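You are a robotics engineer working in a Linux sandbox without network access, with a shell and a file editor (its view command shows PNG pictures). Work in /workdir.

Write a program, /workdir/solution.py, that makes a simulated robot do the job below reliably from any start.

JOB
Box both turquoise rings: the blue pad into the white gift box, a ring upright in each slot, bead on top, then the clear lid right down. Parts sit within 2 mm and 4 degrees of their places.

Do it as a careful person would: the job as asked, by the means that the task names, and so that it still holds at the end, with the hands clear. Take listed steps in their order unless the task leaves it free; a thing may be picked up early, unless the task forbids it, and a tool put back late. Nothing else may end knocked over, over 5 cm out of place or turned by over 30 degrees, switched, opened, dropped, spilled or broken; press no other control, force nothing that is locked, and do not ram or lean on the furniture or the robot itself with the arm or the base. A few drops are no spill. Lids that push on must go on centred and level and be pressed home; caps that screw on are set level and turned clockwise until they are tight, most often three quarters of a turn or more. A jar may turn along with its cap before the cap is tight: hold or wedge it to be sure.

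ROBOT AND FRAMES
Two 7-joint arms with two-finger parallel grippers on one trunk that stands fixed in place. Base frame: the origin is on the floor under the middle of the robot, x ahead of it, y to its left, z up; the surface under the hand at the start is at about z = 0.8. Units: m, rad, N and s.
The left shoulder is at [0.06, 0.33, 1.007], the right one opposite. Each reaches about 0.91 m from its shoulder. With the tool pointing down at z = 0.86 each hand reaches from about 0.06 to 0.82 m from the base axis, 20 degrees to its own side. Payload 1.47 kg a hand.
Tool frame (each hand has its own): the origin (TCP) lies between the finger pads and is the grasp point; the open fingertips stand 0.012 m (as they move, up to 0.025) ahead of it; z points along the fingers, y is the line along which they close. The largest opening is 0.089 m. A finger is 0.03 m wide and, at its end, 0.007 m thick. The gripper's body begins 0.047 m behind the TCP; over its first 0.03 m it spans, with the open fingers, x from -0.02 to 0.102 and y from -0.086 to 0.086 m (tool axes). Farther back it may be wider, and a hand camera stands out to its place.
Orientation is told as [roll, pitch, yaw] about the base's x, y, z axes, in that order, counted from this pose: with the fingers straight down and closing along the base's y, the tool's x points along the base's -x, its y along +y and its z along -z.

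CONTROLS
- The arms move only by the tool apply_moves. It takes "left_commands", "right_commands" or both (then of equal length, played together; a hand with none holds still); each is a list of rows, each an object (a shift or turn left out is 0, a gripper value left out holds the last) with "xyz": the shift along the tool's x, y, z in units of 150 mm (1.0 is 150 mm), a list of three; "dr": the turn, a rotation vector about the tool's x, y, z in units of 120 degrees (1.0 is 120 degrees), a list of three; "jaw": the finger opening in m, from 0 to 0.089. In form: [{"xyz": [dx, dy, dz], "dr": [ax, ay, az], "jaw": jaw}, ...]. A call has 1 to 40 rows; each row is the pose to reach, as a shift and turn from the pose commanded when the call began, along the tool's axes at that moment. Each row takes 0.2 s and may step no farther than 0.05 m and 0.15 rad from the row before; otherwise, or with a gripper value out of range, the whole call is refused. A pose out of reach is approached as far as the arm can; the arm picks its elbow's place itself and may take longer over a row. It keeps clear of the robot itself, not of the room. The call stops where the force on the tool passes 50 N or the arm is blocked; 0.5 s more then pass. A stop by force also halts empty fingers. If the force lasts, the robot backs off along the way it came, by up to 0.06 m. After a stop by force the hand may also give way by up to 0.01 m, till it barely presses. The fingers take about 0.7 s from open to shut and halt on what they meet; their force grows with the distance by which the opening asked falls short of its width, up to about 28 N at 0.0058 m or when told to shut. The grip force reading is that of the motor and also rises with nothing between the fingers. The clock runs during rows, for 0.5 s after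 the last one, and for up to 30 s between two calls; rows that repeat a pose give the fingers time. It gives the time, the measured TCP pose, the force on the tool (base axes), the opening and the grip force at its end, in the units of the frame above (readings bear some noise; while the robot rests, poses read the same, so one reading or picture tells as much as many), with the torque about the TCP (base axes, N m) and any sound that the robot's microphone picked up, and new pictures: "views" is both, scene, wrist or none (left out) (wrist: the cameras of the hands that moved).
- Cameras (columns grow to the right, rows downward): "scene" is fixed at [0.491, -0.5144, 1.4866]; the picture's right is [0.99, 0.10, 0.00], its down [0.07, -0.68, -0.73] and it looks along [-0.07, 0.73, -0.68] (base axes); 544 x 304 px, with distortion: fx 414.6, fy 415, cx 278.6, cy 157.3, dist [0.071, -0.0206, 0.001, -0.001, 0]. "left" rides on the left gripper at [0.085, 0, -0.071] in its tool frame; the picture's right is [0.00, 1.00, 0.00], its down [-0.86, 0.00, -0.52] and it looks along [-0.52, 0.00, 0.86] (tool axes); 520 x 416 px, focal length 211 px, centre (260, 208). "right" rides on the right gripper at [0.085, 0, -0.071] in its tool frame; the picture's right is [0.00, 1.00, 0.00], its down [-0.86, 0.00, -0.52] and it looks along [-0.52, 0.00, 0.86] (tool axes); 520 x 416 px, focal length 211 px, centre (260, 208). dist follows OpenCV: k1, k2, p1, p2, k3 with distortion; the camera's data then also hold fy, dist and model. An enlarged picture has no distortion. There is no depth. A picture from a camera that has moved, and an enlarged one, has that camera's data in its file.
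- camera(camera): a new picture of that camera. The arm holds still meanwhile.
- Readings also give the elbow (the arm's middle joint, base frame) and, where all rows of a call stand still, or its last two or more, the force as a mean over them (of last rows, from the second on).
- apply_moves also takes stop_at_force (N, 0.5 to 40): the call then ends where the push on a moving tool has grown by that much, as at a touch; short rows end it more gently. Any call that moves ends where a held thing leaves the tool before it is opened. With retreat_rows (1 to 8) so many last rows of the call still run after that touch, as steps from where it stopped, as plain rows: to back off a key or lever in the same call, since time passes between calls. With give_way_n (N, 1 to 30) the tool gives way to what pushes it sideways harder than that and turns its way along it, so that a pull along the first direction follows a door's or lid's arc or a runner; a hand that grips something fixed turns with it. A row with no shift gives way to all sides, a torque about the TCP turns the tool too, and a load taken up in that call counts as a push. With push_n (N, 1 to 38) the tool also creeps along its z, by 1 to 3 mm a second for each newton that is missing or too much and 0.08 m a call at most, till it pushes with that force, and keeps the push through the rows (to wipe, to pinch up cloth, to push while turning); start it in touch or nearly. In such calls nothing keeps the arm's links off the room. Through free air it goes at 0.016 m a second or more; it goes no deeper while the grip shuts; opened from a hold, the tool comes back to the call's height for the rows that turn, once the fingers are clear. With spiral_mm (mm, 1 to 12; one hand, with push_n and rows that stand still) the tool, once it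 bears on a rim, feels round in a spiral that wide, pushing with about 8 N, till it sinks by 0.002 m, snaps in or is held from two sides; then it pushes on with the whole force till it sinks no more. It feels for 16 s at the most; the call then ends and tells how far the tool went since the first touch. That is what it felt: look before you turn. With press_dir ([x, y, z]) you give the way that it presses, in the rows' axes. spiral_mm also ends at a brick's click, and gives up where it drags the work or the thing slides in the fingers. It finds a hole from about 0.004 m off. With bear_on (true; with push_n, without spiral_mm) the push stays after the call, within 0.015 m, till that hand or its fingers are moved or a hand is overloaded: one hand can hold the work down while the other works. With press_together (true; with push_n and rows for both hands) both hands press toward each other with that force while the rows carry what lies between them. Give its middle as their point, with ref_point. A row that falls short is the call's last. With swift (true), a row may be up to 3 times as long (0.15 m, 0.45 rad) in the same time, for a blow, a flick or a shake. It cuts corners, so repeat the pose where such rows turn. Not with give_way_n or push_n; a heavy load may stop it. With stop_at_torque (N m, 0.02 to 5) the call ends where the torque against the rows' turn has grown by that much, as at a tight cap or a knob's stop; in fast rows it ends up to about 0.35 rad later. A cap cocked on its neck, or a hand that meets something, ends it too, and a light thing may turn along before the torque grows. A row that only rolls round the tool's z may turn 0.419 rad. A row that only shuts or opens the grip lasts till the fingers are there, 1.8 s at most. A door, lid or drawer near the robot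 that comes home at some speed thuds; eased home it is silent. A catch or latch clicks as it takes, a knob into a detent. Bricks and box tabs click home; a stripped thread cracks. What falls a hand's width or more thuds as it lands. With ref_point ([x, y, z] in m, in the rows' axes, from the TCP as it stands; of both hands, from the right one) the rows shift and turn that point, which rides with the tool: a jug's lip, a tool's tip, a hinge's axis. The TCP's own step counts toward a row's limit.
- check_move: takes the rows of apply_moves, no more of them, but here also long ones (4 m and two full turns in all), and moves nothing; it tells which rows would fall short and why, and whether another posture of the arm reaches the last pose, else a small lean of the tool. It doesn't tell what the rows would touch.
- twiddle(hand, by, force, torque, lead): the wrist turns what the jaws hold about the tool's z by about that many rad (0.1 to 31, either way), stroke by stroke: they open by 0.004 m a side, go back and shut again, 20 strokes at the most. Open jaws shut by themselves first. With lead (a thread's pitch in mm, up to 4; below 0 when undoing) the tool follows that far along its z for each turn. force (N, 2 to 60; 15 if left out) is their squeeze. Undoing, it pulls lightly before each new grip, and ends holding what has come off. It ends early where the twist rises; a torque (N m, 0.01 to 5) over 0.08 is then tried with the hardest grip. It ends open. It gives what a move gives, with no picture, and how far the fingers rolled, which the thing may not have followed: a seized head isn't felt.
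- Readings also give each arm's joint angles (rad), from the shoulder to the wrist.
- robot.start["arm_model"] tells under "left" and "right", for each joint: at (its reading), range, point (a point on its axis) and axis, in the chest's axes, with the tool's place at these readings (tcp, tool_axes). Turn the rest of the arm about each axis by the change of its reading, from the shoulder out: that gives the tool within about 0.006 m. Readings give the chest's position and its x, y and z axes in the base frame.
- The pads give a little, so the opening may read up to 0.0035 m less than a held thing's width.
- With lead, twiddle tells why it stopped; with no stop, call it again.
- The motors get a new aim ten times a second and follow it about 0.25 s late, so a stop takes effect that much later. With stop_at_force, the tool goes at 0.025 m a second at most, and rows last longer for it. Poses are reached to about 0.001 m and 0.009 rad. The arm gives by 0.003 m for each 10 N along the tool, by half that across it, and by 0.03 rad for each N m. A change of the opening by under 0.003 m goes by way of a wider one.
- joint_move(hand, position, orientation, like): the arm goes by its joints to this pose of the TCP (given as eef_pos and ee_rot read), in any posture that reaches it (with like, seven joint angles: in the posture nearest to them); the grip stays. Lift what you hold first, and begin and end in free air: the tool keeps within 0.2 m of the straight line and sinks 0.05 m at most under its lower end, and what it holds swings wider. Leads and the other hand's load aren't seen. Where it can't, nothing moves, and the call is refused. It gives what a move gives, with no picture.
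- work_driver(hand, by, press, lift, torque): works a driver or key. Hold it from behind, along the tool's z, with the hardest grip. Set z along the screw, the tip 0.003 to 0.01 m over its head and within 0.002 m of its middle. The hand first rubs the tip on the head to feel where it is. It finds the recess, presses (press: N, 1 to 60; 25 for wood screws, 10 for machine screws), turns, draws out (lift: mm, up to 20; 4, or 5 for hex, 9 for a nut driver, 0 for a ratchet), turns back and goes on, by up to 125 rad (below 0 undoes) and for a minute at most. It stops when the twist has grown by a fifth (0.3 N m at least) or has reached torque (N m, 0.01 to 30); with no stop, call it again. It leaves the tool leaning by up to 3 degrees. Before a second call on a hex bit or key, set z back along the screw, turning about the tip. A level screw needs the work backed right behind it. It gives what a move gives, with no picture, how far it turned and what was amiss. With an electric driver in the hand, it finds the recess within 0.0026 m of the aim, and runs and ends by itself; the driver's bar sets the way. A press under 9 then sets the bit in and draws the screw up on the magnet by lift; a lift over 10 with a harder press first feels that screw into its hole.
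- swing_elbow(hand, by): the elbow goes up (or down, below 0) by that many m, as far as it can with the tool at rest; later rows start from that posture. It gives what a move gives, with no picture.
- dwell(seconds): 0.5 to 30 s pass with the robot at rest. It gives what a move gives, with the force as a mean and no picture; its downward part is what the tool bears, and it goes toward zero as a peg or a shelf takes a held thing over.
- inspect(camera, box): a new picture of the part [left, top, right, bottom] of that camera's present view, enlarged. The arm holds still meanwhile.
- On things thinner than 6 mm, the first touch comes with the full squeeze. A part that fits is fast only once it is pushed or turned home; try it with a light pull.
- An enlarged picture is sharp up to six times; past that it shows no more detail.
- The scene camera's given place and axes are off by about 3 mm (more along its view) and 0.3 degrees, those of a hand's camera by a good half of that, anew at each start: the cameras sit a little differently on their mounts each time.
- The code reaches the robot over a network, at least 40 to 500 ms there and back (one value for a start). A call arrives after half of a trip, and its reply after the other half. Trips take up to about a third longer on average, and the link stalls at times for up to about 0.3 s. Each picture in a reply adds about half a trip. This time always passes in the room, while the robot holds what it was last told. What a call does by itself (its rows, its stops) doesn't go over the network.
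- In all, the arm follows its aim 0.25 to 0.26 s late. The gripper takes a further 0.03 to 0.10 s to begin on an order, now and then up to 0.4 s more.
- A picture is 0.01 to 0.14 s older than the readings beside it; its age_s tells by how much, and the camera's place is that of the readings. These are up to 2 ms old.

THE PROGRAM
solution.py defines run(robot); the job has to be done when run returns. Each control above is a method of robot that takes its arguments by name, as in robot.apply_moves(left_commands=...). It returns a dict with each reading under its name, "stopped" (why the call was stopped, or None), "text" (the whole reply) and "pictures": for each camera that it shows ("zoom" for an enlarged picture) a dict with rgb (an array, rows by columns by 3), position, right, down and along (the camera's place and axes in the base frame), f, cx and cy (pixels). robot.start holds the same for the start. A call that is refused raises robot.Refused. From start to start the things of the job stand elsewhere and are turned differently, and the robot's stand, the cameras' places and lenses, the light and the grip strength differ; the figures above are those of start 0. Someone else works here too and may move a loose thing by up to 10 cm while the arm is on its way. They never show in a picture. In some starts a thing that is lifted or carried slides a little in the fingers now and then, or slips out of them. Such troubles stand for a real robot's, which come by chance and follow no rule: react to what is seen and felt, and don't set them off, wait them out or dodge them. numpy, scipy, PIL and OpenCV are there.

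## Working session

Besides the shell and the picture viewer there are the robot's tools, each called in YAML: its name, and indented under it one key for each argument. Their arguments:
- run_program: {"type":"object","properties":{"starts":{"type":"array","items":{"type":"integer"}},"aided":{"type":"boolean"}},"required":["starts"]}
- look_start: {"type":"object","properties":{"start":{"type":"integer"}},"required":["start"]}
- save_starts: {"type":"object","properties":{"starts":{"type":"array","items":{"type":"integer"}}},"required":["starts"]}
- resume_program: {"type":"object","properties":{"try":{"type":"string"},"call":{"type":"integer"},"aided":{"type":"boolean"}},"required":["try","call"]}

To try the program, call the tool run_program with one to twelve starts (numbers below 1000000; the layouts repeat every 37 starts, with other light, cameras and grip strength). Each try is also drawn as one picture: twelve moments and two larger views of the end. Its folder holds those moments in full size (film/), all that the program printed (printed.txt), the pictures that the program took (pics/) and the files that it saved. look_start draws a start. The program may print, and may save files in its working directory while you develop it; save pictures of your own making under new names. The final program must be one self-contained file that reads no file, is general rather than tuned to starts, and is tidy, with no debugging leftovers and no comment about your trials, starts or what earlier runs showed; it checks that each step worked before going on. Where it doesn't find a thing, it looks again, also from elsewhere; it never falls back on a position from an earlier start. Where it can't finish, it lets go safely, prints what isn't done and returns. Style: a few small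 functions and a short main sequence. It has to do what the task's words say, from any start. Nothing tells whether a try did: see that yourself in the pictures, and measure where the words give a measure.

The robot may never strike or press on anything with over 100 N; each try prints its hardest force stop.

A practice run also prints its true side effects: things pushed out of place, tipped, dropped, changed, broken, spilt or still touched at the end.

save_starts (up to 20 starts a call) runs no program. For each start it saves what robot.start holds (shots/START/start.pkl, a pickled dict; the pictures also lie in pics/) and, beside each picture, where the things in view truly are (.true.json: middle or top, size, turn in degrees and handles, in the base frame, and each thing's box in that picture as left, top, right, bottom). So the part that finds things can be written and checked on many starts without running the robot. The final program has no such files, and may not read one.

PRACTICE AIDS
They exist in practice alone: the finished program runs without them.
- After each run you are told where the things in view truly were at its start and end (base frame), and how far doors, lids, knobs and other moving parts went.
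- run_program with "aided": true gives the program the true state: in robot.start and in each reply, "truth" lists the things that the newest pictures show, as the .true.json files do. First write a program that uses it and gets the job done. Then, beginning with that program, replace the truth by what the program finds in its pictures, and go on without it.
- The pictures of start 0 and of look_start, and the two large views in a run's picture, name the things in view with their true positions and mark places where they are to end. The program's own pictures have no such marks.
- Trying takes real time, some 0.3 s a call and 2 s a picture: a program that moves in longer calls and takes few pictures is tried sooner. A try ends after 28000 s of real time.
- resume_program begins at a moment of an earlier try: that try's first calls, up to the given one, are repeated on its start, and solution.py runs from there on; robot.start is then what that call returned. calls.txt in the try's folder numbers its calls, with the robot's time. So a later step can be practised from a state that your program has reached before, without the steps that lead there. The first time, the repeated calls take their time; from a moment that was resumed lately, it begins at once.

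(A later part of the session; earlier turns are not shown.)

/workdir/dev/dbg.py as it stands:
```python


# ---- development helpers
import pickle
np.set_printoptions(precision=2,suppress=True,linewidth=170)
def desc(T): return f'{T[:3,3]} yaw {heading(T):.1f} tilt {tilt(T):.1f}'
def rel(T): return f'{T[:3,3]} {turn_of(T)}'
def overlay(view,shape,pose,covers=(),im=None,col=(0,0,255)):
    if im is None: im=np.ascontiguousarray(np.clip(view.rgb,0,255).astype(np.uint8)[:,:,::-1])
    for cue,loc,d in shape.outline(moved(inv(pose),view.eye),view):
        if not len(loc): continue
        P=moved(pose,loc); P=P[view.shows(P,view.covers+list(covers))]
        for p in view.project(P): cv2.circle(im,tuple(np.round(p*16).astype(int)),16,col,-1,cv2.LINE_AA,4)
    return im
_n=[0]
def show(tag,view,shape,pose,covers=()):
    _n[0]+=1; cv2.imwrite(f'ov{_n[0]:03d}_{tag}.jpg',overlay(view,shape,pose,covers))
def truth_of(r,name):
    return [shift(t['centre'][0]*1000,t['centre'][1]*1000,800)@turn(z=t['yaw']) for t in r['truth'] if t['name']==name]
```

```bash
cd /workdir && awk '{printf "%s:%s:%s ", $1,$2,substr($4,1,5)} END{print ""}' runs/040_start720/calls.txt | cut -c1-5200; grep -h -c "slipped" runs/03[1-9]*/printed.txt runs/040*/printed.txt | sort | uniq -c; grep -H "Trouble" runs/03[1-9]*/printed.txt runs/040*/printed.txt
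```

```text
1:0.9:swing 2:3.3:apply 3:4.3:swing 4:5.5:swing 5:7.3:apply 6:8.2:swing 7:10.0:apply 8:10.1:inspe 9:11.8:apply 10:11.9:inspe 11:12.9:swing 12:14.3:apply 13:15.2:swing 14:15.3:camer 15:15.6:inspe 16:17.3:inspe 17:18.7:inspe 18:19.9:inspe 19:21.4:swing 20:23.6:apply 21:24.5:swing 22:25.7:apply 23:25.8:inspe 24:26.8:swing 25:30.4:apply 26:31.5:swing 27:32.7:apply 28:32.8:inspe 29:35.2:swing 30:38.6:apply 31:39.8:swing 32:41.0:apply 33:41.9:swing 34:44.8:apply 35:45.7:swing 36:47.5:apply 37:47.5:inspe 38:49.4:apply 39:49.5:inspe 40:50.6:swing 41:52.8:apply 42:53.7:swing 43:53.8:inspe 44:54.8:swing 45:58.4:apply 46:59.3:swing 47:59.4:inspe 48:61.9:swing 49:63.7:apply 50:64.6:swing 51:65.8:apply 52:65.9:inspe 53:66.9:swing 54:70.5:apply 55:71.4:swing 56:71.5:inspe 57:74.6:swing 58:79.3:apply 59:81.3:apply 60:82.2:swing 61:82.3:inspe 62:85.4:swing 63:90.0:apply 64:91.2:apply 65:92.7:swing 66:93.6:swing 67:96.4:apply 68:97.3:swing 69:98.5:apply 70:98.6:camer 71:99.0:inspe 72:100.0:swing 73:102.7:apply 74:103.6:swing 75:103.7:inspe 76:104.7:swing 77:108.3:apply 78:109.2:swing 79:109.3:inspe 80:112.1:swing 81:115.9:apply 82:117.2:swing 83:118.4:apply 84:119.3:swing 85:123.4:apply 86:124.4:swing 87:124.5:inspe 88:125.4:swing 89:129.1:apply 90:130.1:swing 91:130.2:inspe 92:130.5:check 93:131.4:swing 94:134.0:apply 95:134.9:swing 96:136.1:apply 97:136.2:inspe 98:137.6:apply 99:141.6:apply 100:143.4:apply 101:144.8:apply 102:146.2:apply 103:147.6:apply 104:150.5:apply 105:151.7:apply 106:153.5:apply 107:154.4:swing 108:158.2:apply 109:159.5:swing 110:160.4:swing 111:163.2:apply 112:164.1:swing 113:165.3:apply 114:165.4:camer 115:165.8:inspe 116:166.8:swing 117:169.6:apply 118:170.5:swing 119:171.7:apply 120:172.7:swing 121:175.7:apply 122:176.6:swing 123:176.7:inspe 124:177.7:swing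 125:181.3:apply 126:182.2:swing 127:182.3:inspe 128:185.3:swing 129:188.2:apply 130:189.1:swing 131:190.2:apply 132:190.4:inspe 133:191.3:swing 134:194.9:apply 135:196.0:swing 136:196.1:inspe 137:196.4:check 138:197.3:swing 139:202.0:apply 140:203.4:apply 141:204.3:swing 142:204.4:inspe 143:207.5:apply 144:208.4:swing 145:209.6:apply 146:216.2:apply 147:218.0:apply 148:219.4:apply 149:220.8:apply 150:222.3:apply 151:224.5:apply 152:225.4:swing 153:228.0:apply 154:229.2:apply 155:231.1:apply 156:231.9:swing 157:235.6:apply 158:236.5:swing 159:237.4:swing 160:240.2:apply 161:241.1:swing 162:241.2:camer 163:241.5:inspe 164:243.5:inspe 165:246.0:swing 166:248.8:apply 167:249.7:swing 168:250.9:apply 169:251.8:swing 170:255.1:apply 171:256.0:swing 172:256.1:inspe 173:257.1:swing 174:260.7:apply 175:261.6:swing 176:261.7:inspe 177:263.1:swing 178:265.3:apply 179:266.2:swing 180:266.3:inspe 181:267.2:swing 182:270.9:apply 183:271.8:swing 184:271.9:inspe 185:272.3:check 186:273.2:swing 187:276.1:apply 188:277.0:swing 189:278.2:apply 190:278.3:inspe 191:281.6:apply 192:288.2:apply 193:290.0:apply 194:291.4:apply 195:292.8:apply 196:294.2:apply 197:296.5:apply 198:297.9:apply 199:299.7:apply 200:300.6:swing 201:303.8:apply 202:304.7:swing 203:305.9:apply 204:306.8:swing 205:309.6:apply 206:310.5:swing 207:311.7:apply 208:311.8:camer 209:312.3:inspe 210:315.4:swing 211:318.2:apply 212:319.1:swing 213:320.4:apply 214:321.3:swing 215:324.5:apply 216:325.4:swing 217:326.6:apply 218:326.7:inspe 219:327.7:swing 220:331.3:apply 221:332.2:swing 222:332.3:inspe 223:333.7:swing 224:335.9:apply 225:336.8:swing 226:338.0:apply 227:338.1:inspe 228:339.1:swing 229:342.7:apply 230:343.6:swing 231:344.8:apply 232:344.9:inspe 233:345.3:check 234:346.2:swing 235:350.9:apply 236:352.1:apply 237:353.0:swing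 238:353.1:inspe 239:354.4:apply 240:361.1:apply 241:362.9:apply 242:364.3:apply 243:365.7:apply 244:367.1:apply 245:368.5:apply 246:371.1:apply 247:372.5:apply 248:374.3:apply 249:375.2:swing 250:379.6:apply 251:380.7:swing 252:381.6:swing 253:384.5:apply 254:385.4:swing 255:386.6:apply 256:386.7:camer 257:387.0:inspe 258:389.7:swing 259:392.5:apply 260:393.4:swing 261:394.6:apply 262:395.8:swing 263:399.0:apply 264:399.9:swing 265:401.1:apply 266:401.2:inspe 267:402.2:swing 268:405.8:apply 269:406.7:swing 270:407.9:apply 271:408.0:inspe 272:410.7:swing 273:412.9:apply 274:413.8:swing 275:413.9:inspe 276:414.9:swing 277:418.5:apply 278:419.4:swing 279:419.5:inspe 280:420.1:check 281:421.1:swing 282:423.9:apply 283:424.8:swing 284:424.9:inspe 285:427.7:apply 286:428.6:swing 287:429.9:apply 288:436.5:apply 289:438.3:apply 290:439.7:apply 291:441.1:apply 292:442.5:apply 293:444.7:apply 294:445.6:swing 295:449.1:apply 296:450.0:swing 297:451.2:apply 298:451.3:inspe 299:454.1:inspe 300:455.5:apply 301:459.1:apply 302:460.5:apply 303:461.9:apply 304:463.3:apply 305:464.7:apply 306:466.1:apply 307:470.1:apply 308:471.5:apply 309:474.5:apply 310:475.4:swing 311:476.6:apply 312:477.6:swing 313:477.6:inspe 314:478.6:swing 315:482.2:apply 316:483.1:swing 317:483.2:inspe 318:488.4:swing 319:492.4:apply 320:493.3:swing 321:494.2:swing 322:497.6:apply 323:498.5:swing 324:499.7:apply 325:499.8:inspe 326:500.8:swing 327:504.4:apply 328:505.3:swing 329:505.4:inspe 330:507.7:swing 331:511.1:apply 332:512.1:swing 333:513.4:apply 334:513.5:check 335:514.4:swing 336:518.4:apply 337:519.3
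     53 0
      4 1
      2 2
      2 4
runs/031_start124/printed.txt:Trouble: the right hand met something or lost its load
runs/031_start131/printed.txt:Trouble: the left hand met something or lost its load
runs/031_start131/printed.txt:Trouble: the left hand met something or lost its load
runs/031_start131/printed.txt:Trouble: the left hand met something or lost its load
runs/031_start131/printed.txt:Trouble: the left hand met something or lost its load
runs/031_start133/printed.txt:Trouble: the left hand met something or lost its load
runs/032_start135/printed.txt:[343] Trouble: the first ring would not go into its place
runs/032_start135/printed.txt:[628] Trouble: the first ring would not go into its place
runs/032_start135/printed.txt:[828] Trouble: the first ring would not go into its place
runs/032_start139/printed.txt:[391] Trouble: the lid has slipped out of the fingers
runs/032_start144/printed.txt:[103] Trouble: the pad has slipped out of the fingers
runs/032_start144/printed.txt:[169] Trouble: the pad has slipped out of the fingers
runs/033_start135/printed.txt:[138] Trouble: the pad has slipped out of the fingers
runs/033_start135/printed.txt:[214] Trouble: the pad has slipped out of the fingers
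runs/033_start135/printed.txt:[662] Trouble: the first ring would not go into its place
runs/033_start135/printed.txt:[840] Trouble: no way to take hold of the first ring
runs/033_start172/printed.txt:[236] Trouble: no way to take hold of the first ring
runs/034_start145/printed.txt:Trouble: the pad has slipped out of the fingers
runs/034_start153/printed.txt:Trouble: the first ring has slipped
runs/034_start153/printed.txt:Trouble: the first ring has slipped out of the fingers
runs/034_start153/printed.txt:Trouble: the first ring would not go into its place
runs/034_start153/printed.txt:Trouble: the first ring has slipped out of the fingers
runs/034_start153/printed.txt:Trouble: the lid has slipped out of the fingers
runs/039_start157/printed.txt:[110] Trouble: the pad has slipped out of the fingers
runs/039_start157/printed.txt:[499] Trouble: the second ring would not go into its place
runs/039_start269/printed.txt:[100] Trouble: the pad is not where it was
runs/040_start715/printed.txt:Trouble: the second ring has slipped out of the fingers
runs/040_start720/printed.txt:Trouble: the pad has slipped out of the fingers
runs/040_start720/printed.txt:Trouble: the pad has slipped out of the fingers
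runs/040_start720/printed.txt:Trouble: the pad has slipped out of the fingers
runs/040_start720/printed.txt:Trouble: the pad has slipped out of the fingers
```

run_program:
  starts: [727,728,729,730,731,732,733,734,735,736,737,738]

```text
start 727: the program ran to its end; ended at 2360 s after 1233 calls; force stops 0; side effects: none; picture: runs/041_start727/film.png
truly, at the start (base frame, m): gift box middle [0.675, -0.056, 0.809], turned -97.0 degrees; slotted pad middle [0.576, 0.105, 0.81], turned 77.0 degrees; turquoise ring middle [0.51, 0.071, 0.813], turned -161.0 degrees; turquoise ring middle [0.609, -0.027, 0.804], turned -82.0 degrees; clear lid middle [0.505, -0.192, 0.817], turned 27.0 degrees; drying cloth middle [0.601, 0.253, 0.801]; ring holder middle [0.561, -0.046, 0.809], turned -110.0 degrees; side nippers middle [0.526, -0.394, 0.806], turned 92.0 degrees; side nippers handle middle [0.564, -0.399, 0.806], turned to 25.0 degrees (shut 25.0, open 0.0)
truly, at the end (base frame, m): gift box middle [0.704, -0.103, 0.809], turned -90.0 degrees; slotted pad middle [0.704, -0.103, 0.814], turned 0.0 degrees; turquoise ring middle [0.704, -0.113, 0.826], turned -178.0 degrees; turquoise ring middle [0.704, -0.092, 0.826], turned 180.0 degrees; clear lid middle [0.704, -0.103, 0.829], turned 90.0 degrees; side nippers middle [0.526, -0.394, 0.806], turned 92.0 degrees; side nippers handle middle [0.564, -0.399, 0.806], turned to 25.0 degrees (shut 25.0, open 0.0); drying cloth middle [0.601, 0.253, 0.801]; lamp shade middle [0.667, -0.493, 1.149], turned to 0.0 degrees (shut -40.0, open 40.0); ring holder middle [0.561, -0.04, 0.809], turned -113.0 degrees; crimping pliers middle [0.598, -0.588, 0.805], turned 10.0 degrees
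truly, parts that move: side nippers handle turns from 25 (shut) to 0 (open) degrees: 25 at the start, 25 to 25 on the way, 25 at the end; round-nose pliers handle turns from 18 (shut) to 0 (open) degrees: 18.3 at the start, 18.3 to 18.3 on the way, 18.3 at the end; lamp shade turns from -40 (shut) to 40 (open) degrees: 0 at the start, 0 to 0 on the way, 0 at the end; flat-nose pliers handle turns from 13 (shut) to 0 (open) degrees: 13.4 at the start, 13.4 to 13.4 on the way, 13.4 at the end; crimping pliers handle turns from 16 (shut) to 0 (open) degrees: 15.8 at the start, 15.8 to 15.8 on the way, 15.8 at the end
Trouble: the first ring has slipped out of the fingers
Trouble: the first ring would not go into its place
Trouble: the first ring has slipped out of the fingers
Trouble: the first ring is not where it was
Both rings are boxed.

start 728: the program ran to its end; ended at 421 s after 242 calls; force stops 0; side effects: none; picture: runs/041_start728/film.png
truly, at the start (base frame, m): gift box middle [0.612, 0.062, 0.809], turned 45.0 degrees; slotted pad middle [0.444, 0.132, 0.81], turned 146.0 degrees; turquoise ring middle [0.545, -0.029, 0.813], turned -155.0 degrees; turquoise ring middle [0.512, -0.014, 0.813], turned 84.0 degrees; clear lid middle [0.553, -0.092, 0.817], turned 173.0 degrees; side nippers middle [0.476, -0.344, 0.806], turned 92.0 degrees; side nippers handle middle [0.514, -0.349, 0.806], turned to 25.0 degrees (shut 25.0, open 0.0); ring holder middle [0.47, 0.033, 0.809], turned -90.0 degrees; round-nose pliers handle middle [0.674, -0.35, 0.806], turned to 18.3 degrees (shut 18.0, open 0.0); round-nose pliers middle [0.704, -0.324, 0.805], turned -32.0 degrees; drying cloth middle [0.551, 0.303, 0.801]; flat-nose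 pliers middle [0.689, -0.432, 0.805], turned -6.0 degrees
truly, at the end (base frame, m): gift box middle [0.614, 0.059, 0.809], turned 45.0 degrees; slotted pad middle [0.614, 0.059, 0.814], turned -135.0 degrees; turquoise ring middle [0.607, 0.066, 0.826], turned -135.0 degrees; turquoise ring middle [0.622, 0.052, 0.826], turned 45.0 degrees; clear lid middle [0.614, 0.059, 0.829], turned 135.0 degrees; side nippers middle [0.476, -0.344, 0.806], turned 92.0 degrees; side nippers handle middle [0.514, -0.349, 0.806], turned to 25.0 degrees (shut 25.0, open 0.0); drying cloth middle [0.551, 0.303, 0.801]; ring holder middle [0.47, 0.033, 0.809], turned -90.0 degrees; crimping pliers middle [0.548, -0.538, 0.805], turned 10.0 degrees; round-nose pliers handle middle [0.674, -0.35, 0.806], turned to 18.3 degrees (shut 18.0, open 0.0); crimping pliers handle middle [0.546, -0.568, 0.805], turned to 15.8 degrees (shut 16.0, open 0.0); round-nose pliers middle [0.704, -0.324, 0.805], turned -32.0 degrees; flat-nose pliers middle [0.689, -0.432, 0.805], turned -6.0 degrees; flat-nose pliers handle middle [0.676, -0.463, 0.806], turned to 13.4 degrees (shut 13.0, open 0.0)
truly, parts that move: side nippers handle turns from 25 (shut) to 0 (open) degrees: 25 at the start, 25 to 25 on the way, 25 at the end; round-nose pliers handle turns from 18 (shut) to 0 (open) degrees: 18.3 at the start, 18.3 to 18.3 on the way, 18.3 at the end; crimping pliers handle turns from 16 (shut) to 0 (open) degrees: 15.8 at the start, 15.8 to 15.8 on the way, 15.8 at the end; flat-nose pliers handle turns from 13 (shut) to 0 (open) degrees: 13.4 at the start, 13.4 to 13.4 on the way, 13.4 at the end
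Both rings are boxed.

start 729: the program ran to its end; ended at 397 s after 255 calls; force stops 0; side effects: none; picture: runs/041_start729/film.png
truly, at the start (base frame, m): gift box middle [0.655, 0.045, 0.809], turned 54.0 degrees; slotted pad middle [0.478, 0.045, 0.81], turned 170.0 degrees; turquoise ring middle [0.548, -0.078, 0.813], turned -151.0 degrees; turquoise ring middle [0.616, -0.017, 0.813], turned -5.0 degrees; clear lid middle [0.701, -0.068, 0.817], turned 86.0 degrees; ring holder middle [0.52, -0.017, 0.809], turned -90.0 degrees; side nippers middle [0.526, -0.394, 0.806], turned 92.0 degrees; side nippers handle middle [0.564, -0.399, 0.806], turned to 25.0 degrees (shut 25.0, open 0.0); lamp shade middle [0.667, -0.493, 1.149], turned to 0.0 degrees (shut -40.0, open 40.0); drying cloth middle [0.601, 0.253, 0.801]
truly, at the end (base frame, m): gift box middle [0.656, 0.045, 0.809], turned 52.0 degrees; slotted pad middle [0.656, 0.046, 0.814], turned -128.0 degrees; turquoise ring middle [0.664, 0.039, 0.826], turned -129.0 degrees; turquoise ring middle [0.648, 0.052, 0.826], turned 52.0 degrees; clear lid middle [0.656, 0.045, 0.829], turned 142.0 degrees; side nippers middle [0.526, -0.394, 0.806], turned 92.0 degrees; side nippers handle middle [0.564, -0.399, 0.806], turned to 25.0 degrees (shut 25.0, open 0.0); drying cloth middle [0.601, 0.253, 0.801]; lamp shade middle [0.667, -0.493, 1.149], turned to 0.0 degrees (shut -40.0, open 40.0); ring holder middle [0.52, -0.017, 0.809], turned -90.0 degrees; crimping pliers middle [0.598, -0.588, 0.805], turned 10.0 degrees; round-nose pliers handle middle [0.724, -0.4, 0.806], turned to 18.3 degrees (shut 18.0, open 0.0)
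truly, parts that move: side nippers handle turns from 25 (shut) to 0 (open) degrees: 25 at the start, 25 to 25 on the way, 25 at the end; lamp shade turns from -40 (shut) to 40 (open) degrees: 0 at the start, 0 to 0 on the way, 0 at the end; round-nose pliers handle turns from 18 (shut) to 0 (open) degrees: 18.3 at the start, 18.3 to 18.3 on the way, 18.3 at the end
Both rings are boxed.

start 730: the program ran to its end; ended at 438 s after 261 calls; force stops 0; side effects: none; picture: runs/041_start730/film.png
truly, at the start (base frame, m): gift box middle [0.687, -0.022, 0.809], turned -37.0 degrees; slotted pad middle [0.55, 0.057, 0.81], turned 153.0 degrees; turquoise ring middle [0.522, -0.064, 0.813], turned -124.0 degrees; turquoise ring middle [0.59, -0.067, 0.813], turned -132.0 degrees; clear lid middle [0.704, -0.142, 0.817], turned -23.0 degrees; side nippers middle [0.576, -0.394, 0.806], turned 92.0 degrees; side nippers handle middle [0.614, -0.399, 0.806], turned to 25.0 degrees (shut 25.0, open 0.0); lamp shade middle [0.717, -0.493, 1.149], turned to 0.0 degrees (shut -40.0, open 40.0); ring holder middle [0.57, -0.017, 0.809], turned -90.0 degrees
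truly, at the end (base frame, m): gift box middle [0.688, -0.022, 0.809], turned -37.0 degrees; slotted pad middle [0.688, -0.022, 0.814], turned 53.0 degrees; turquoise ring middle [0.697, -0.028, 0.826], turned -128.0 degrees; turquoise ring middle [0.68, -0.016, 0.826], turned -127.0 degrees; clear lid middle [0.688, -0.022, 0.829], turned -37.0 degrees; side nippers middle [0.576, -0.394, 0.806], turned 92.0 degrees; side nippers handle middle [0.614, -0.399, 0.806], turned to 25.0 degrees (shut 25.0, open 0.0); drying cloth middle [0.651, 0.253, 0.801]; lamp shade middle [0.717, -0.493, 1.149], turned to 0.0 degrees (shut -40.0, open 40.0); ring holder middle [0.57, -0.017, 0.809], turned -90.0 degrees
truly, parts that move: side nippers handle turns from 25 (shut) to 0 (open) degrees: 25 at the start, 25 to 25 on the way, 25 at the end; lamp shade turns from -40 (shut) to 40 (open) degrees: 0 at the start, 0 to 0 on the way, 0 at the end; round-nose pliers handle turns from 18 (shut) to 0 (open) degrees: 18.3 at the start, 18.3 to 18.3 on the way, 18.3 at the end
Both rings are boxed.

start 731: the program ran to its end; ended at 381 s after 250 calls; force stops 0; side effects: none; picture: runs/041_start731/film.png
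truly, at the start (base frame, m): gift box middle [0.611, 0.015, 0.809], turned 72.0 degrees; slotted pad middle [0.543, 0.144, 0.81], turned 36.0 degrees; turquoise ring middle [0.479, 0.086, 0.813], turned -56.0 degrees; turquoise ring middle [0.459, -0.061, 0.813], turned -36.0 degrees; clear lid middle [0.59, -0.099, 0.817], turned -140.0 degrees; drying cloth middle [0.551, 0.303, 0.801]; ring holder middle [0.47, 0.033, 0.809], turned -90.0 degrees; lamp shade middle [0.617, -0.443, 1.149], turned to 0.0 degrees (shut -40.0, open 40.0); side nippers middle [0.477, -0.344, 0.806], turned 92.0 degrees; side nippers handle middle [0.514, -0.349, 0.806], turned to 25.0 degrees (shut 25.0, open 0.0)
truly, at the end (base frame, m): gift box middle [0.609, 0.016, 0.809], turned 71.0 degrees; slotted pad middle [0.608, 0.016, 0.814], turned 71.0 degrees; turquoise ring middle [0.598, 0.02, 0.826], turned -109.0 degrees; turquoise ring middle [0.618, 0.013, 0.826], turned -109.0 degrees; clear lid middle [0.609, 0.016, 0.829], turned 161.0 degrees; side nippers middle [0.477, -0.344, 0.806], turned 92.0 degrees; side nippers handle middle [0.514, -0.349, 0.806], turned to 25.0 degrees (shut 25.0, open 0.0); lamp shade middle [0.617, -0.443, 1.149], turned to 0.0 degrees (shut -40.0, open 40.0); drying cloth middle [0.551, 0.303, 0.801]; ring holder middle [0.47, 0.033, 0.809], turned -90.0 degrees; crimping pliers middle [0.548, -0.538, 0.805], turned 10.0 degrees; round-nose pliers handle middle [0.674, -0.349, 0.806], turned to 18.3 degrees (shut 18.0, open 0.0); crimping pliers handle middle [0.547, -0.567, 0.805], turned to 15.8 degrees (shut 16.0, open 0.0); round-nose pliers middle [0.704, -0.324, 0.805], turned -32.0 degrees; flat-nose pliers middle [0.689, -0.432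, 0.805], turned -6.0 degrees; flat-nose pliers handle middle [0.676, -0.463, 0.806], turned to 13.4 degrees (shut 13.0, open 0.0)
truly, parts that move: lamp shade turns from -40 (shut) to 40 (open) degrees: 0 at the start, 0 to 0 on the way, 0 at the end; side nippers handle turns from 25 (shut) to 0 (open) degrees: 25 at the start, 25 to 25 on the way, 25 at the end; round-nose pliers handle turns from 18 (shut) to 0 (open) degrees: 18.3 at the start, 18.3 to 18.3 on the way, 18.3 at the end; flat-nose pliers handle turns from 13 (shut) to 0 (open) degrees: 13.4 at the start, 13.4 to 13.4 on the way, 13.4 at the end; upper lamp arm turns from -25 (shut) to 30 (open) degrees: -0.1 at the start, -0.1 to -0.1 on the way, -0.1 at the end; crimping pliers handle turns from 16 (shut) to 0 (open) degrees: 15.8 at the start, 15.8 to 15.8 on the way, 15.8 at the end
Both rings are boxed.

start 732: the program ran to its end; ended at 426 s after 263 calls; force stops 0; side effects: none; picture: runs/041_start732/film.png
truly, at the start (base frame, m): gift box middle [0.641, -0.043, 0.809], turned 59.0 degrees; slotted pad middle [0.547, 0.096, 0.81], turned 51.0 degrees; turquoise ring middle [0.498, -0.081, 0.813], turned -92.0 degrees; turquoise ring middle [0.567, -0.008, 0.813], turned 162.0 degrees; clear lid middle [0.533, -0.153, 0.817], turned -8.0 degrees; side nippers middle [0.476, -0.394, 0.806], turned 92.0 degrees; side nippers handle middle [0.514, -0.399, 0.806], turned to 25.0 degrees (shut 25.0, open 0.0); ring holder middle [0.47, -0.017, 0.809], turned -90.0 degrees; round-nose pliers handle middle [0.674, -0.4, 0.806], turned to 18.3 degrees (shut 18.0, open 0.0); drying cloth middle [0.551, 0.253, 0.801]; round-nose pliers middle [0.704, -0.374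, 0.805], turned -32.0 degrees; flat-nose pliers middle [0.689, -0.482, 0.805], turned -6.0 degrees
truly, at the end (base frame, m): gift box middle [0.69, -0.117, 0.809], turned 53.0 degrees; slotted pad middle [0.69, -0.117, 0.814], turned -37.0 degrees; turquoise ring middle [0.696, -0.108, 0.826], turned -37.0 degrees; turquoise ring middle [0.683, -0.125, 0.826], turned 143.0 degrees; clear lid middle [0.69, -0.116, 0.829], turned -37.0 degrees; side nippers middle [0.476, -0.394, 0.806], turned 92.0 degrees; side nippers handle middle [0.514, -0.399, 0.806], turned to 25.0 degrees (shut 25.0, open 0.0); drying cloth middle [0.551, 0.253, 0.801]; ring holder middle [0.47, -0.017, 0.809], turned -90.0 degrees; round-nose pliers handle middle [0.674, -0.4, 0.806], turned to 18.3 degrees (shut 18.0, open 0.0); crimping pliers middle [0.548, -0.588, 0.805], turned 10.0 degrees; round-nose pliers middle [0.704, -0.374, 0.805], turned -32.0 degrees; flat-nose pliers middle [0.689, -0.482, 0.805], turned -6.0 degrees; crimping pliers handle middle [0.546, -0.618, 0.805], turned to 15.8 degrees (shut 16.0, open 0.0)
truly, parts that move: side nippers handle turns from 25 (shut) to 0 (open) degrees: 25 at the start, 25 to 25 on the way, 25 at the end; round-nose pliers handle turns from 18 (shut) to 0 (open) degrees: 18.3 at the start, 18.3 to 18.3 on the way, 18.3 at the end; crimping pliers handle turns from 16 (shut) to 0 (open) degrees: 15.8 at the start, 15.8 to 15.8 on the way, 15.8 at the end; flat-nose pliers handle turns from 13 (shut) to 0 (open) degrees: 13.4 at the start, 13.4 to 13.4 on the way, 13.4 at the end
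Both rings are boxed.

start 733: the program ran to its end; ended at 726 s after 439 calls; force stops 0; side effects: none; picture: runs/041_start733/film.png
truly, at the start (base frame, m): gift box middle [0.691, -0.066, 0.809], turned 123.0 degrees; slotted pad middle [0.619, 0.031, 0.81], turned 42.0 degrees; turquoise ring middle [0.514, 0.001, 0.813], turned -135.0 degrees; turquoise ring middle [0.583, -0.132, 0.813], turned -93.0 degrees; clear lid middle [0.665, -0.199, 0.817], turned -39.0 degrees; ring holder middle [0.57, -0.067, 0.809], turned -90.0 degrees; side nippers middle [0.576, -0.444, 0.806], turned 92.0 degrees; side nippers handle middle [0.614, -0.449, 0.806], turned to 25.0 degrees (shut 25.0, open 0.0); drying cloth middle [0.651, 0.203, 0.801]
truly, at the end (base frame, m): gift box middle [0.694, -0.066, 0.809], turned 126.0 degrees; slotted pad middle [0.694, -0.066, 0.814], turned 36.0 degrees; turquoise ring middle [0.7, -0.075, 0.826], turned 36.0 degrees; turquoise ring middle [0.687, -0.058, 0.826], turned -145.0 degrees; clear lid middle [0.694, -0.066, 0.829], turned -54.0 degrees; side nippers middle [0.576, -0.444, 0.806], turned 92.0 degrees; side nippers handle middle [0.614, -0.449, 0.806], turned to 25.0 degrees (shut 25.0, open 0.0); drying cloth middle [0.651, 0.203, 0.801]; ring holder middle [0.57, -0.067, 0.809], turned -90.0 degrees
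truly, parts that move: side nippers handle turns from 25 (shut) to 0 (open) degrees: 25 at the start, 25 to 25 on the way, 25 at the end; round-nose pliers handle turns from 18 (shut) to 0 (open) degrees: 18.3 at the start, 18.3 to 18.3 on the way, 18.3 at the end
Trouble: the pad has slipped out of the fingers
Trouble: the second ring has slipped
Both rings are boxed.

start 734: the program ran to its end; ended at 345 s after 208 calls; force stops 0; side effects: none; picture: runs/041_start734/film.png
truly, at the start (base frame, m): gift box middle [0.708, -0.042, 0.809], turned -3.0 degrees; slotted pad middle [0.667, 0.069, 0.81], turned -86.0 degrees; turquoise ring middle [0.484, 0.072, 0.813], turned -128.0 degrees; turquoise ring middle [0.546, -0.12, 0.813], turned -179.0 degrees; clear lid middle [0.621, -0.138, 0.817], turned -1.0 degrees; drying cloth middle [0.601, 0.253, 0.801]; ring holder middle [0.52, -0.017, 0.809], turned -90.0 degrees; lamp shade middle [0.667, -0.493, 1.149], turned to 0.0 degrees (shut -40.0, open 40.0); side nippers middle [0.526, -0.394, 0.806], turned 92.0 degrees; side nippers handle middle [0.564, -0.399, 0.806], turned to 25.0 degrees (shut 25.0, open 0.0)
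truly, at the end (base frame, m): gift box middle [0.709, -0.042, 0.809], turned -3.0 degrees; slotted pad middle [0.709, -0.042, 0.814], turned -93.0 degrees; turquoise ring middle [0.719, -0.042, 0.826], turned -94.0 degrees; turquoise ring middle [0.698, -0.041, 0.826], turned 86.0 degrees; clear lid middle [0.71, -0.041, 0.829], turned 87.0 degrees; side nippers middle [0.526, -0.394, 0.806], turned 92.0 degrees; side nippers handle middle [0.564, -0.399, 0.806], turned to 25.0 degrees (shut 25.0, open 0.0); drying cloth middle [0.601, 0.253, 0.801]; lamp shade middle [0.667, -0.493, 1.149], turned to 0.0 degrees (shut -40.0, open 40.0); ring holder middle [0.52, -0.017, 0.809], turned -90.0 degrees; crimping pliers middle [0.598, -0.588, 0.805], turned 10.0 degrees; round-nose pliers handle middle [0.724, -0.4, 0.806], turned to 18.3 degrees (shut 18.0, open 0.0)
truly, parts that move: lamp shade turns from -40 (shut) to 40 (open) degrees: 0 at the start, 0 to 0 on the way, 0 at the end; side nippers handle turns from 25 (shut) to 0 (open) degrees: 25 at the start, 25 to 25 on the way, 25 at the end; round-nose pliers handle turns from 18 (shut) to 0 (open) degrees: 18.3 at the start, 18.3 to 18.3 on the way, 18.3 at the end
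Both rings are boxed.

start 735: the program ran to its end; ended at 769 s after 506 calls; force stops 0; side effects: none; picture: runs/041_start735/film.png
truly, at the start (base frame, m): gift box middle [0.675, -0.071, 0.809], turned -46.0 degrees; slotted pad middle [0.509, 0.053, 0.81], turned -116.0 degrees; turquoise ring middle [0.45, -0.038, 0.82], turned -95.0 degrees; turquoise ring middle [0.576, -0.046, 0.813], turned -51.0 degrees; clear lid middle [0.625, -0.197, 0.817], turned -92.0 degrees; ring holder middle [0.471, -0.04, 0.809], turned -95.0 degrees; drying cloth middle [0.551, 0.253, 0.801]; side nippers middle [0.476, -0.394, 0.806], turned 92.0 degrees; side nippers handle middle [0.514, -0.399, 0.806], turned to 25.0 degrees (shut 25.0, open 0.0); lamp shade middle [0.617, -0.493, 1.149], turned to 0.0 degrees (shut -40.0, open 40.0); round-nose pliers middle [0.704, -0.374, 0.805], turned -32.0 degrees; round-nose pliers handle middle [0.674, -0.4, 0.806], turned to 18.3 degrees (shut 18.0, open 0.0); buffing block middle [0.796, -0.114, 0.824]; flat-nose pliers middle [0.689, -0.482, 0.805], turned -6.0 degrees
truly, at the end (base frame, m): gift box middle [0.675, -0.071, 0.809], turned -43.0 degrees; slotted pad middle [0.676, -0.071, 0.814], turned -133.0 degrees; turquoise ring middle [0.683, -0.078, 0.826], turned -133.0 degrees; turquoise ring middle [0.668, -0.064, 0.826], turned -133.0 degrees; clear lid middle [0.675, -0.07, 0.829], turned -133.0 degrees; side nippers middle [0.476, -0.394, 0.806], turned 92.0 degrees; side nippers handle middle [0.514, -0.399, 0.806], turned to 25.0 degrees (shut 25.0, open 0.0); drying cloth middle [0.551, 0.253, 0.801]; lamp shade middle [0.617, -0.493, 1.149], turned to 0.0 degrees (shut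 -40.0, open 40.0); ring holder middle [0.471, -0.04, 0.809], turned -95.0 degrees; round-nose pliers handle middle [0.674, -0.4, 0.806], turned to 18.3 degrees (shut 18.0, open 0.0); crimping pliers middle [0.548, -0.588, 0.805], turned 10.0 degrees; round-nose pliers middle [0.704, -0.374, 0.805], turned -32.0 degrees; flat-nose pliers middle [0.689, -0.482, 0.805], turned -6.0 degrees; crimping pliers handle middle [0.546, -0.618, 0.805], turned to 15.8 degrees (shut 16.0, open 0.0)
truly, parts that move: side nippers handle turns from 25 (shut) to 0 (open) degrees: 25 at the start, 25 to 25 on the way, 25 at the end; lamp shade turns from -40 (shut) to 40 (open) degrees: 0 at the start, 0 to 0 on the way, 0 at the end; round-nose pliers handle turns from 18 (shut) to 0 (open) degrees: 18.3 at the start, 18.3 to 18.3 on the way, 18.3 at the end; crimping pliers handle turns from 16 (shut) to 0 (open) degrees: 15.8 at the start, 15.8 to 15.8 on the way, 15.8 at the end; flat-nose pliers handle turns from 13 (shut) to 0 (open) degrees: 13.4 at the start, 13.4 to 13.4 on the way, 13.4 at the end
Trouble: the first ring would not go into its place
Trouble: the first ring has slipped out of the fingers
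Trouble: the first ring has slipped out of the fingers
Both rings are boxed.

start 736: the program ran to its end; ended at 981 s after 620 calls; force stops 0; side effects: none; picture: runs/041_start736/film.png
truly, at the start (base frame, m): gift box middle [0.588, 0.121, 0.809], turned 118.0 degrees; slotted pad middle [0.606, 0.027, 0.81], turned -92.0 degrees; turquoise ring middle [0.475, -0.062, 0.813], turned 76.0 degrees; turquoise ring middle [0.548, -0.025, 0.813], turned 121.0 degrees; clear lid middle [0.577, -0.091, 0.817], turned -157.0 degrees; ring holder middle [0.47, 0.033, 0.809], turned -90.0 degrees; lamp shade middle [0.617, -0.443, 1.149], turned to 0.0 degrees (shut -40.0, open 40.0); drying cloth middle [0.551, 0.303, 0.801]; side nippers middle [0.477, -0.344, 0.806], turned 92.0 degrees; side nippers handle middle [0.514, -0.349, 0.806], turned to 25.0 degrees (shut 25.0, open 0.0)
truly, at the end (base frame, m): gift box middle [0.677, 0.085, 0.809], turned 110.0 degrees; slotted pad middle [0.677, 0.085, 0.814], turned -70.0 degrees; turquoise ring middle [0.667, 0.082, 0.826], turned 109.0 degrees; turquoise ring middle [0.687, 0.089, 0.826], turned -71.0 degrees; clear lid middle [0.677, 0.085, 0.829], turned -160.0 degrees; side nippers middle [0.477, -0.344, 0.806], turned 92.0 degrees; side nippers handle middle [0.514, -0.349, 0.806], turned to 25.0 degrees (shut 25.0, open 0.0); drying cloth middle [0.551, 0.303, 0.801]; lamp shade middle [0.623, -0.451, 1.148], turned to -7.2 degrees (shut -40.0, open 40.0); ring holder middle [0.469, 0.034, 0.809], turned -90.0 degrees; crimping pliers middle [0.548, -0.538, 0.805], turned 10.0 degrees; round-nose pliers handle middle [0.674, -0.349, 0.806], turned to 18.3 degrees (shut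 18.0, open 0.0); crimping pliers handle middle [0.547, -0.567, 0.805], turned to 15.8 degrees (shut 16.0, open 0.0); round-nose pliers middle [0.704, -0.324, 0.805], turned -32.0 degrees; flat-nose pliers middle [0.689, -0.432, 0.805], turned -6.0 degrees; flat-nose pliers handle middle [0.676, -0.463, 0.806], turned to 13.4 degrees (shut 13.0, open 0.0)
truly, parts that move: lamp shade turns from -40 (shut) to 40 (open) degrees: 0 at the start, -7.2 to 0 on the way, -7.2 at the end; side nippers handle turns from 25 (shut) to 0 (open) degrees: 25 at the start, 25 to 25 on the way, 25 at the end; round-nose pliers handle turns from 18 (shut) to 0 (open) degrees: 18.3 at the start, 18.3 to 18.3 on the way, 18.3 at the end; crimping pliers handle turns from 16 (shut) to 0 (open) degrees: 15.8 at the start, 15.8 to 15.8 on the way, 15.8 at the end; flat-nose pliers handle turns from 13 (shut) to 0 (open) degrees: 13.4 at the start, 13.4 to 13.4 on the way, 13.4 at the end
Trouble: the first ring would not go into its place
Trouble: the second ring has slipped
Both rings are boxed.

start 737: the program ran to its end; ended at 419 s after 253 calls; force stops 0; side effects: none; picture: runs/041_start737/film.png
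truly, at the start (base frame, m): gift box middle [0.567, -0.025, 0.809], turned -166.0 degrees; slotted pad middle [0.56, 0.075, 0.81], turned -172.0 degrees; turquoise ring middle [0.425, -0.047, 0.813], turned 16.0 degrees; turquoise ring middle [0.476, -0.038, 0.813], turned 61.0 degrees; clear lid middle [0.589, -0.131, 0.817], turned 139.0 degrees; lamp shade middle [0.617, -0.443, 1.149], turned to 0.0 degrees (shut -40.0, open 40.0); side nippers middle [0.476, -0.344, 0.806], turned 92.0 degrees; side nippers handle middle [0.514, -0.349, 0.806], turned to 25.0 degrees (shut 25.0, open 0.0); ring holder middle [0.47, 0.033, 0.809], turned -90.0 degrees; round-nose pliers handle middle [0.674, -0.35, 0.806], turned to 18.3 degrees (shut 18.0, open 0.0); round-nose pliers middle [0.704, -0.324, 0.805], turned -32.0 degrees; drying cloth middle [0.551, 0.303, 0.801]; flat-nose pliers middle [0.689, -0.432, 0.805], turned -6.0 degrees
truly, at the end (base frame, m): gift box middle [0.566, -0.023, 0.809], turned -166.0 degrees; slotted pad middle [0.566, -0.023, 0.814], turned 104.0 degrees; turquoise ring middle [0.556, -0.025, 0.826], turned -76.0 degrees; turquoise ring middle [0.577, -0.021, 0.826], turned 104.0 degrees; clear lid middle [0.566, -0.023, 0.829], turned 104.0 degrees; side nippers middle [0.476, -0.344, 0.806], turned 92.0 degrees; side nippers handle middle [0.514, -0.349, 0.806], turned to 25.0 degrees (shut 25.0, open 0.0); lamp shade middle [0.617, -0.443, 1.149], turned to 0.0 degrees (shut -40.0, open 40.0); drying cloth middle [0.551, 0.303, 0.801]; ring holder middle [0.47, 0.033, 0.809], turned -90.0 degrees; crimping pliers middle [0.548, -0.538, 0.805], turned 10.0 degrees; round-nose pliers handle middle [0.674, -0.35, 0.806], turned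 to 18.3 degrees (shut 18.0, open 0.0); crimping pliers handle middle [0.546, -0.568, 0.805], turned to 15.8 degrees (shut 16.0, open 0.0); round-nose pliers middle [0.704, -0.324, 0.805], turned -32.0 degrees; flat-nose pliers middle [0.689, -0.432, 0.805], turned -6.0 degrees; flat-nose pliers handle middle [0.676, -0.463, 0.806], turned to 13.4 degrees (shut 13.0, open 0.0)
truly, parts that move: lamp shade turns from -40 (shut) to 40 (open) degrees: 0 at the start, 0 to 0 on the way, 0 at the end; side nippers handle turns from 25 (shut) to 0 (open) degrees: 25 at the start, 25 to 25 on the way, 25 at the end; round-nose pliers handle turns from 18 (shut) to 0 (open) degrees: 18.3 at the start, 18.3 to 18.3 on the way, 18.3 at the end; flat-nose pliers handle turns from 13 (shut) to 0 (open) degrees: 13.4 at the start, 13.4 to 13.4 on the way, 13.4 at the end; crimping pliers handle turns from 16 (shut) to 0 (open) degrees: 15.8 at the start, 15.8 to 15.8 on the way, 15.8 at the end
Both rings are boxed.

start 738: the program ran to its end; ended at 347 s after 208 calls; force stops 0; side effects: none; picture: runs/041_start738/film.png
truly, at the start (base frame, m): gift box middle [0.665, -0.079, 0.809], turned -83.0 degrees; slotted pad middle [0.503, 0.102, 0.81], turned -125.0 degrees; turquoise ring middle [0.444, 0.022, 0.813], turned -14.0 degrees; turquoise ring middle [0.649, 0.039, 0.813], turned -15.0 degrees; clear lid middle [0.653, -0.183, 0.817], turned -56.0 degrees; ring holder middle [0.52, -0.017, 0.809], turned -90.0 degrees; side nippers middle [0.526, -0.394, 0.806], turned 92.0 degrees; side nippers handle middle [0.564, -0.399, 0.806], turned to 25.0 degrees (shut 25.0, open 0.0); drying cloth middle [0.601, 0.253, 0.801]; round-nose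 pliers middle [0.754, -0.374, 0.805], turned -32.0 degrees; round-nose pliers handle middle [0.724, -0.4, 0.806], turned to 18.3 degrees (shut 18.0, open 0.0)
truly, at the end (base frame, m): gift box middle [0.665, -0.078, 0.809], turned -83.0 degrees; slotted pad middle [0.665, -0.078, 0.814], turned -83.0 degrees; turquoise ring middle [0.655, -0.079, 0.826], turned -83.0 degrees; turquoise ring middle [0.676, -0.077, 0.826], turned 97.0 degrees; clear lid middle [0.665, -0.078, 0.829], turned -83.0 degrees; side nippers middle [0.526, -0.394, 0.806], turned 92.0 degrees; side nippers handle middle [0.564, -0.399, 0.806], turned to 25.0 degrees (shut 25.0, open 0.0); drying cloth middle [0.601, 0.253, 0.801]; ring holder middle [0.52, -0.017, 0.809], turned -90.0 degrees; crimping pliers middle [0.598, -0.588, 0.805], turned 10.0 degrees; round-nose pliers handle middle [0.724, -0.4, 0.806], turned to 18.3 degrees (shut 18.0, open 0.0)
truly, parts that move: side nippers handle turns from 25 (shut) to 0 (open) degrees: 25 at the start, 25 to 25 on the way, 25 at the end; round-nose pliers handle turns from 18 (shut) to 0 (open) degrees: 18.3 at the start, 18.3 to 18.3 on the way, 18.3 at the end
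Both rings are boxed.
```

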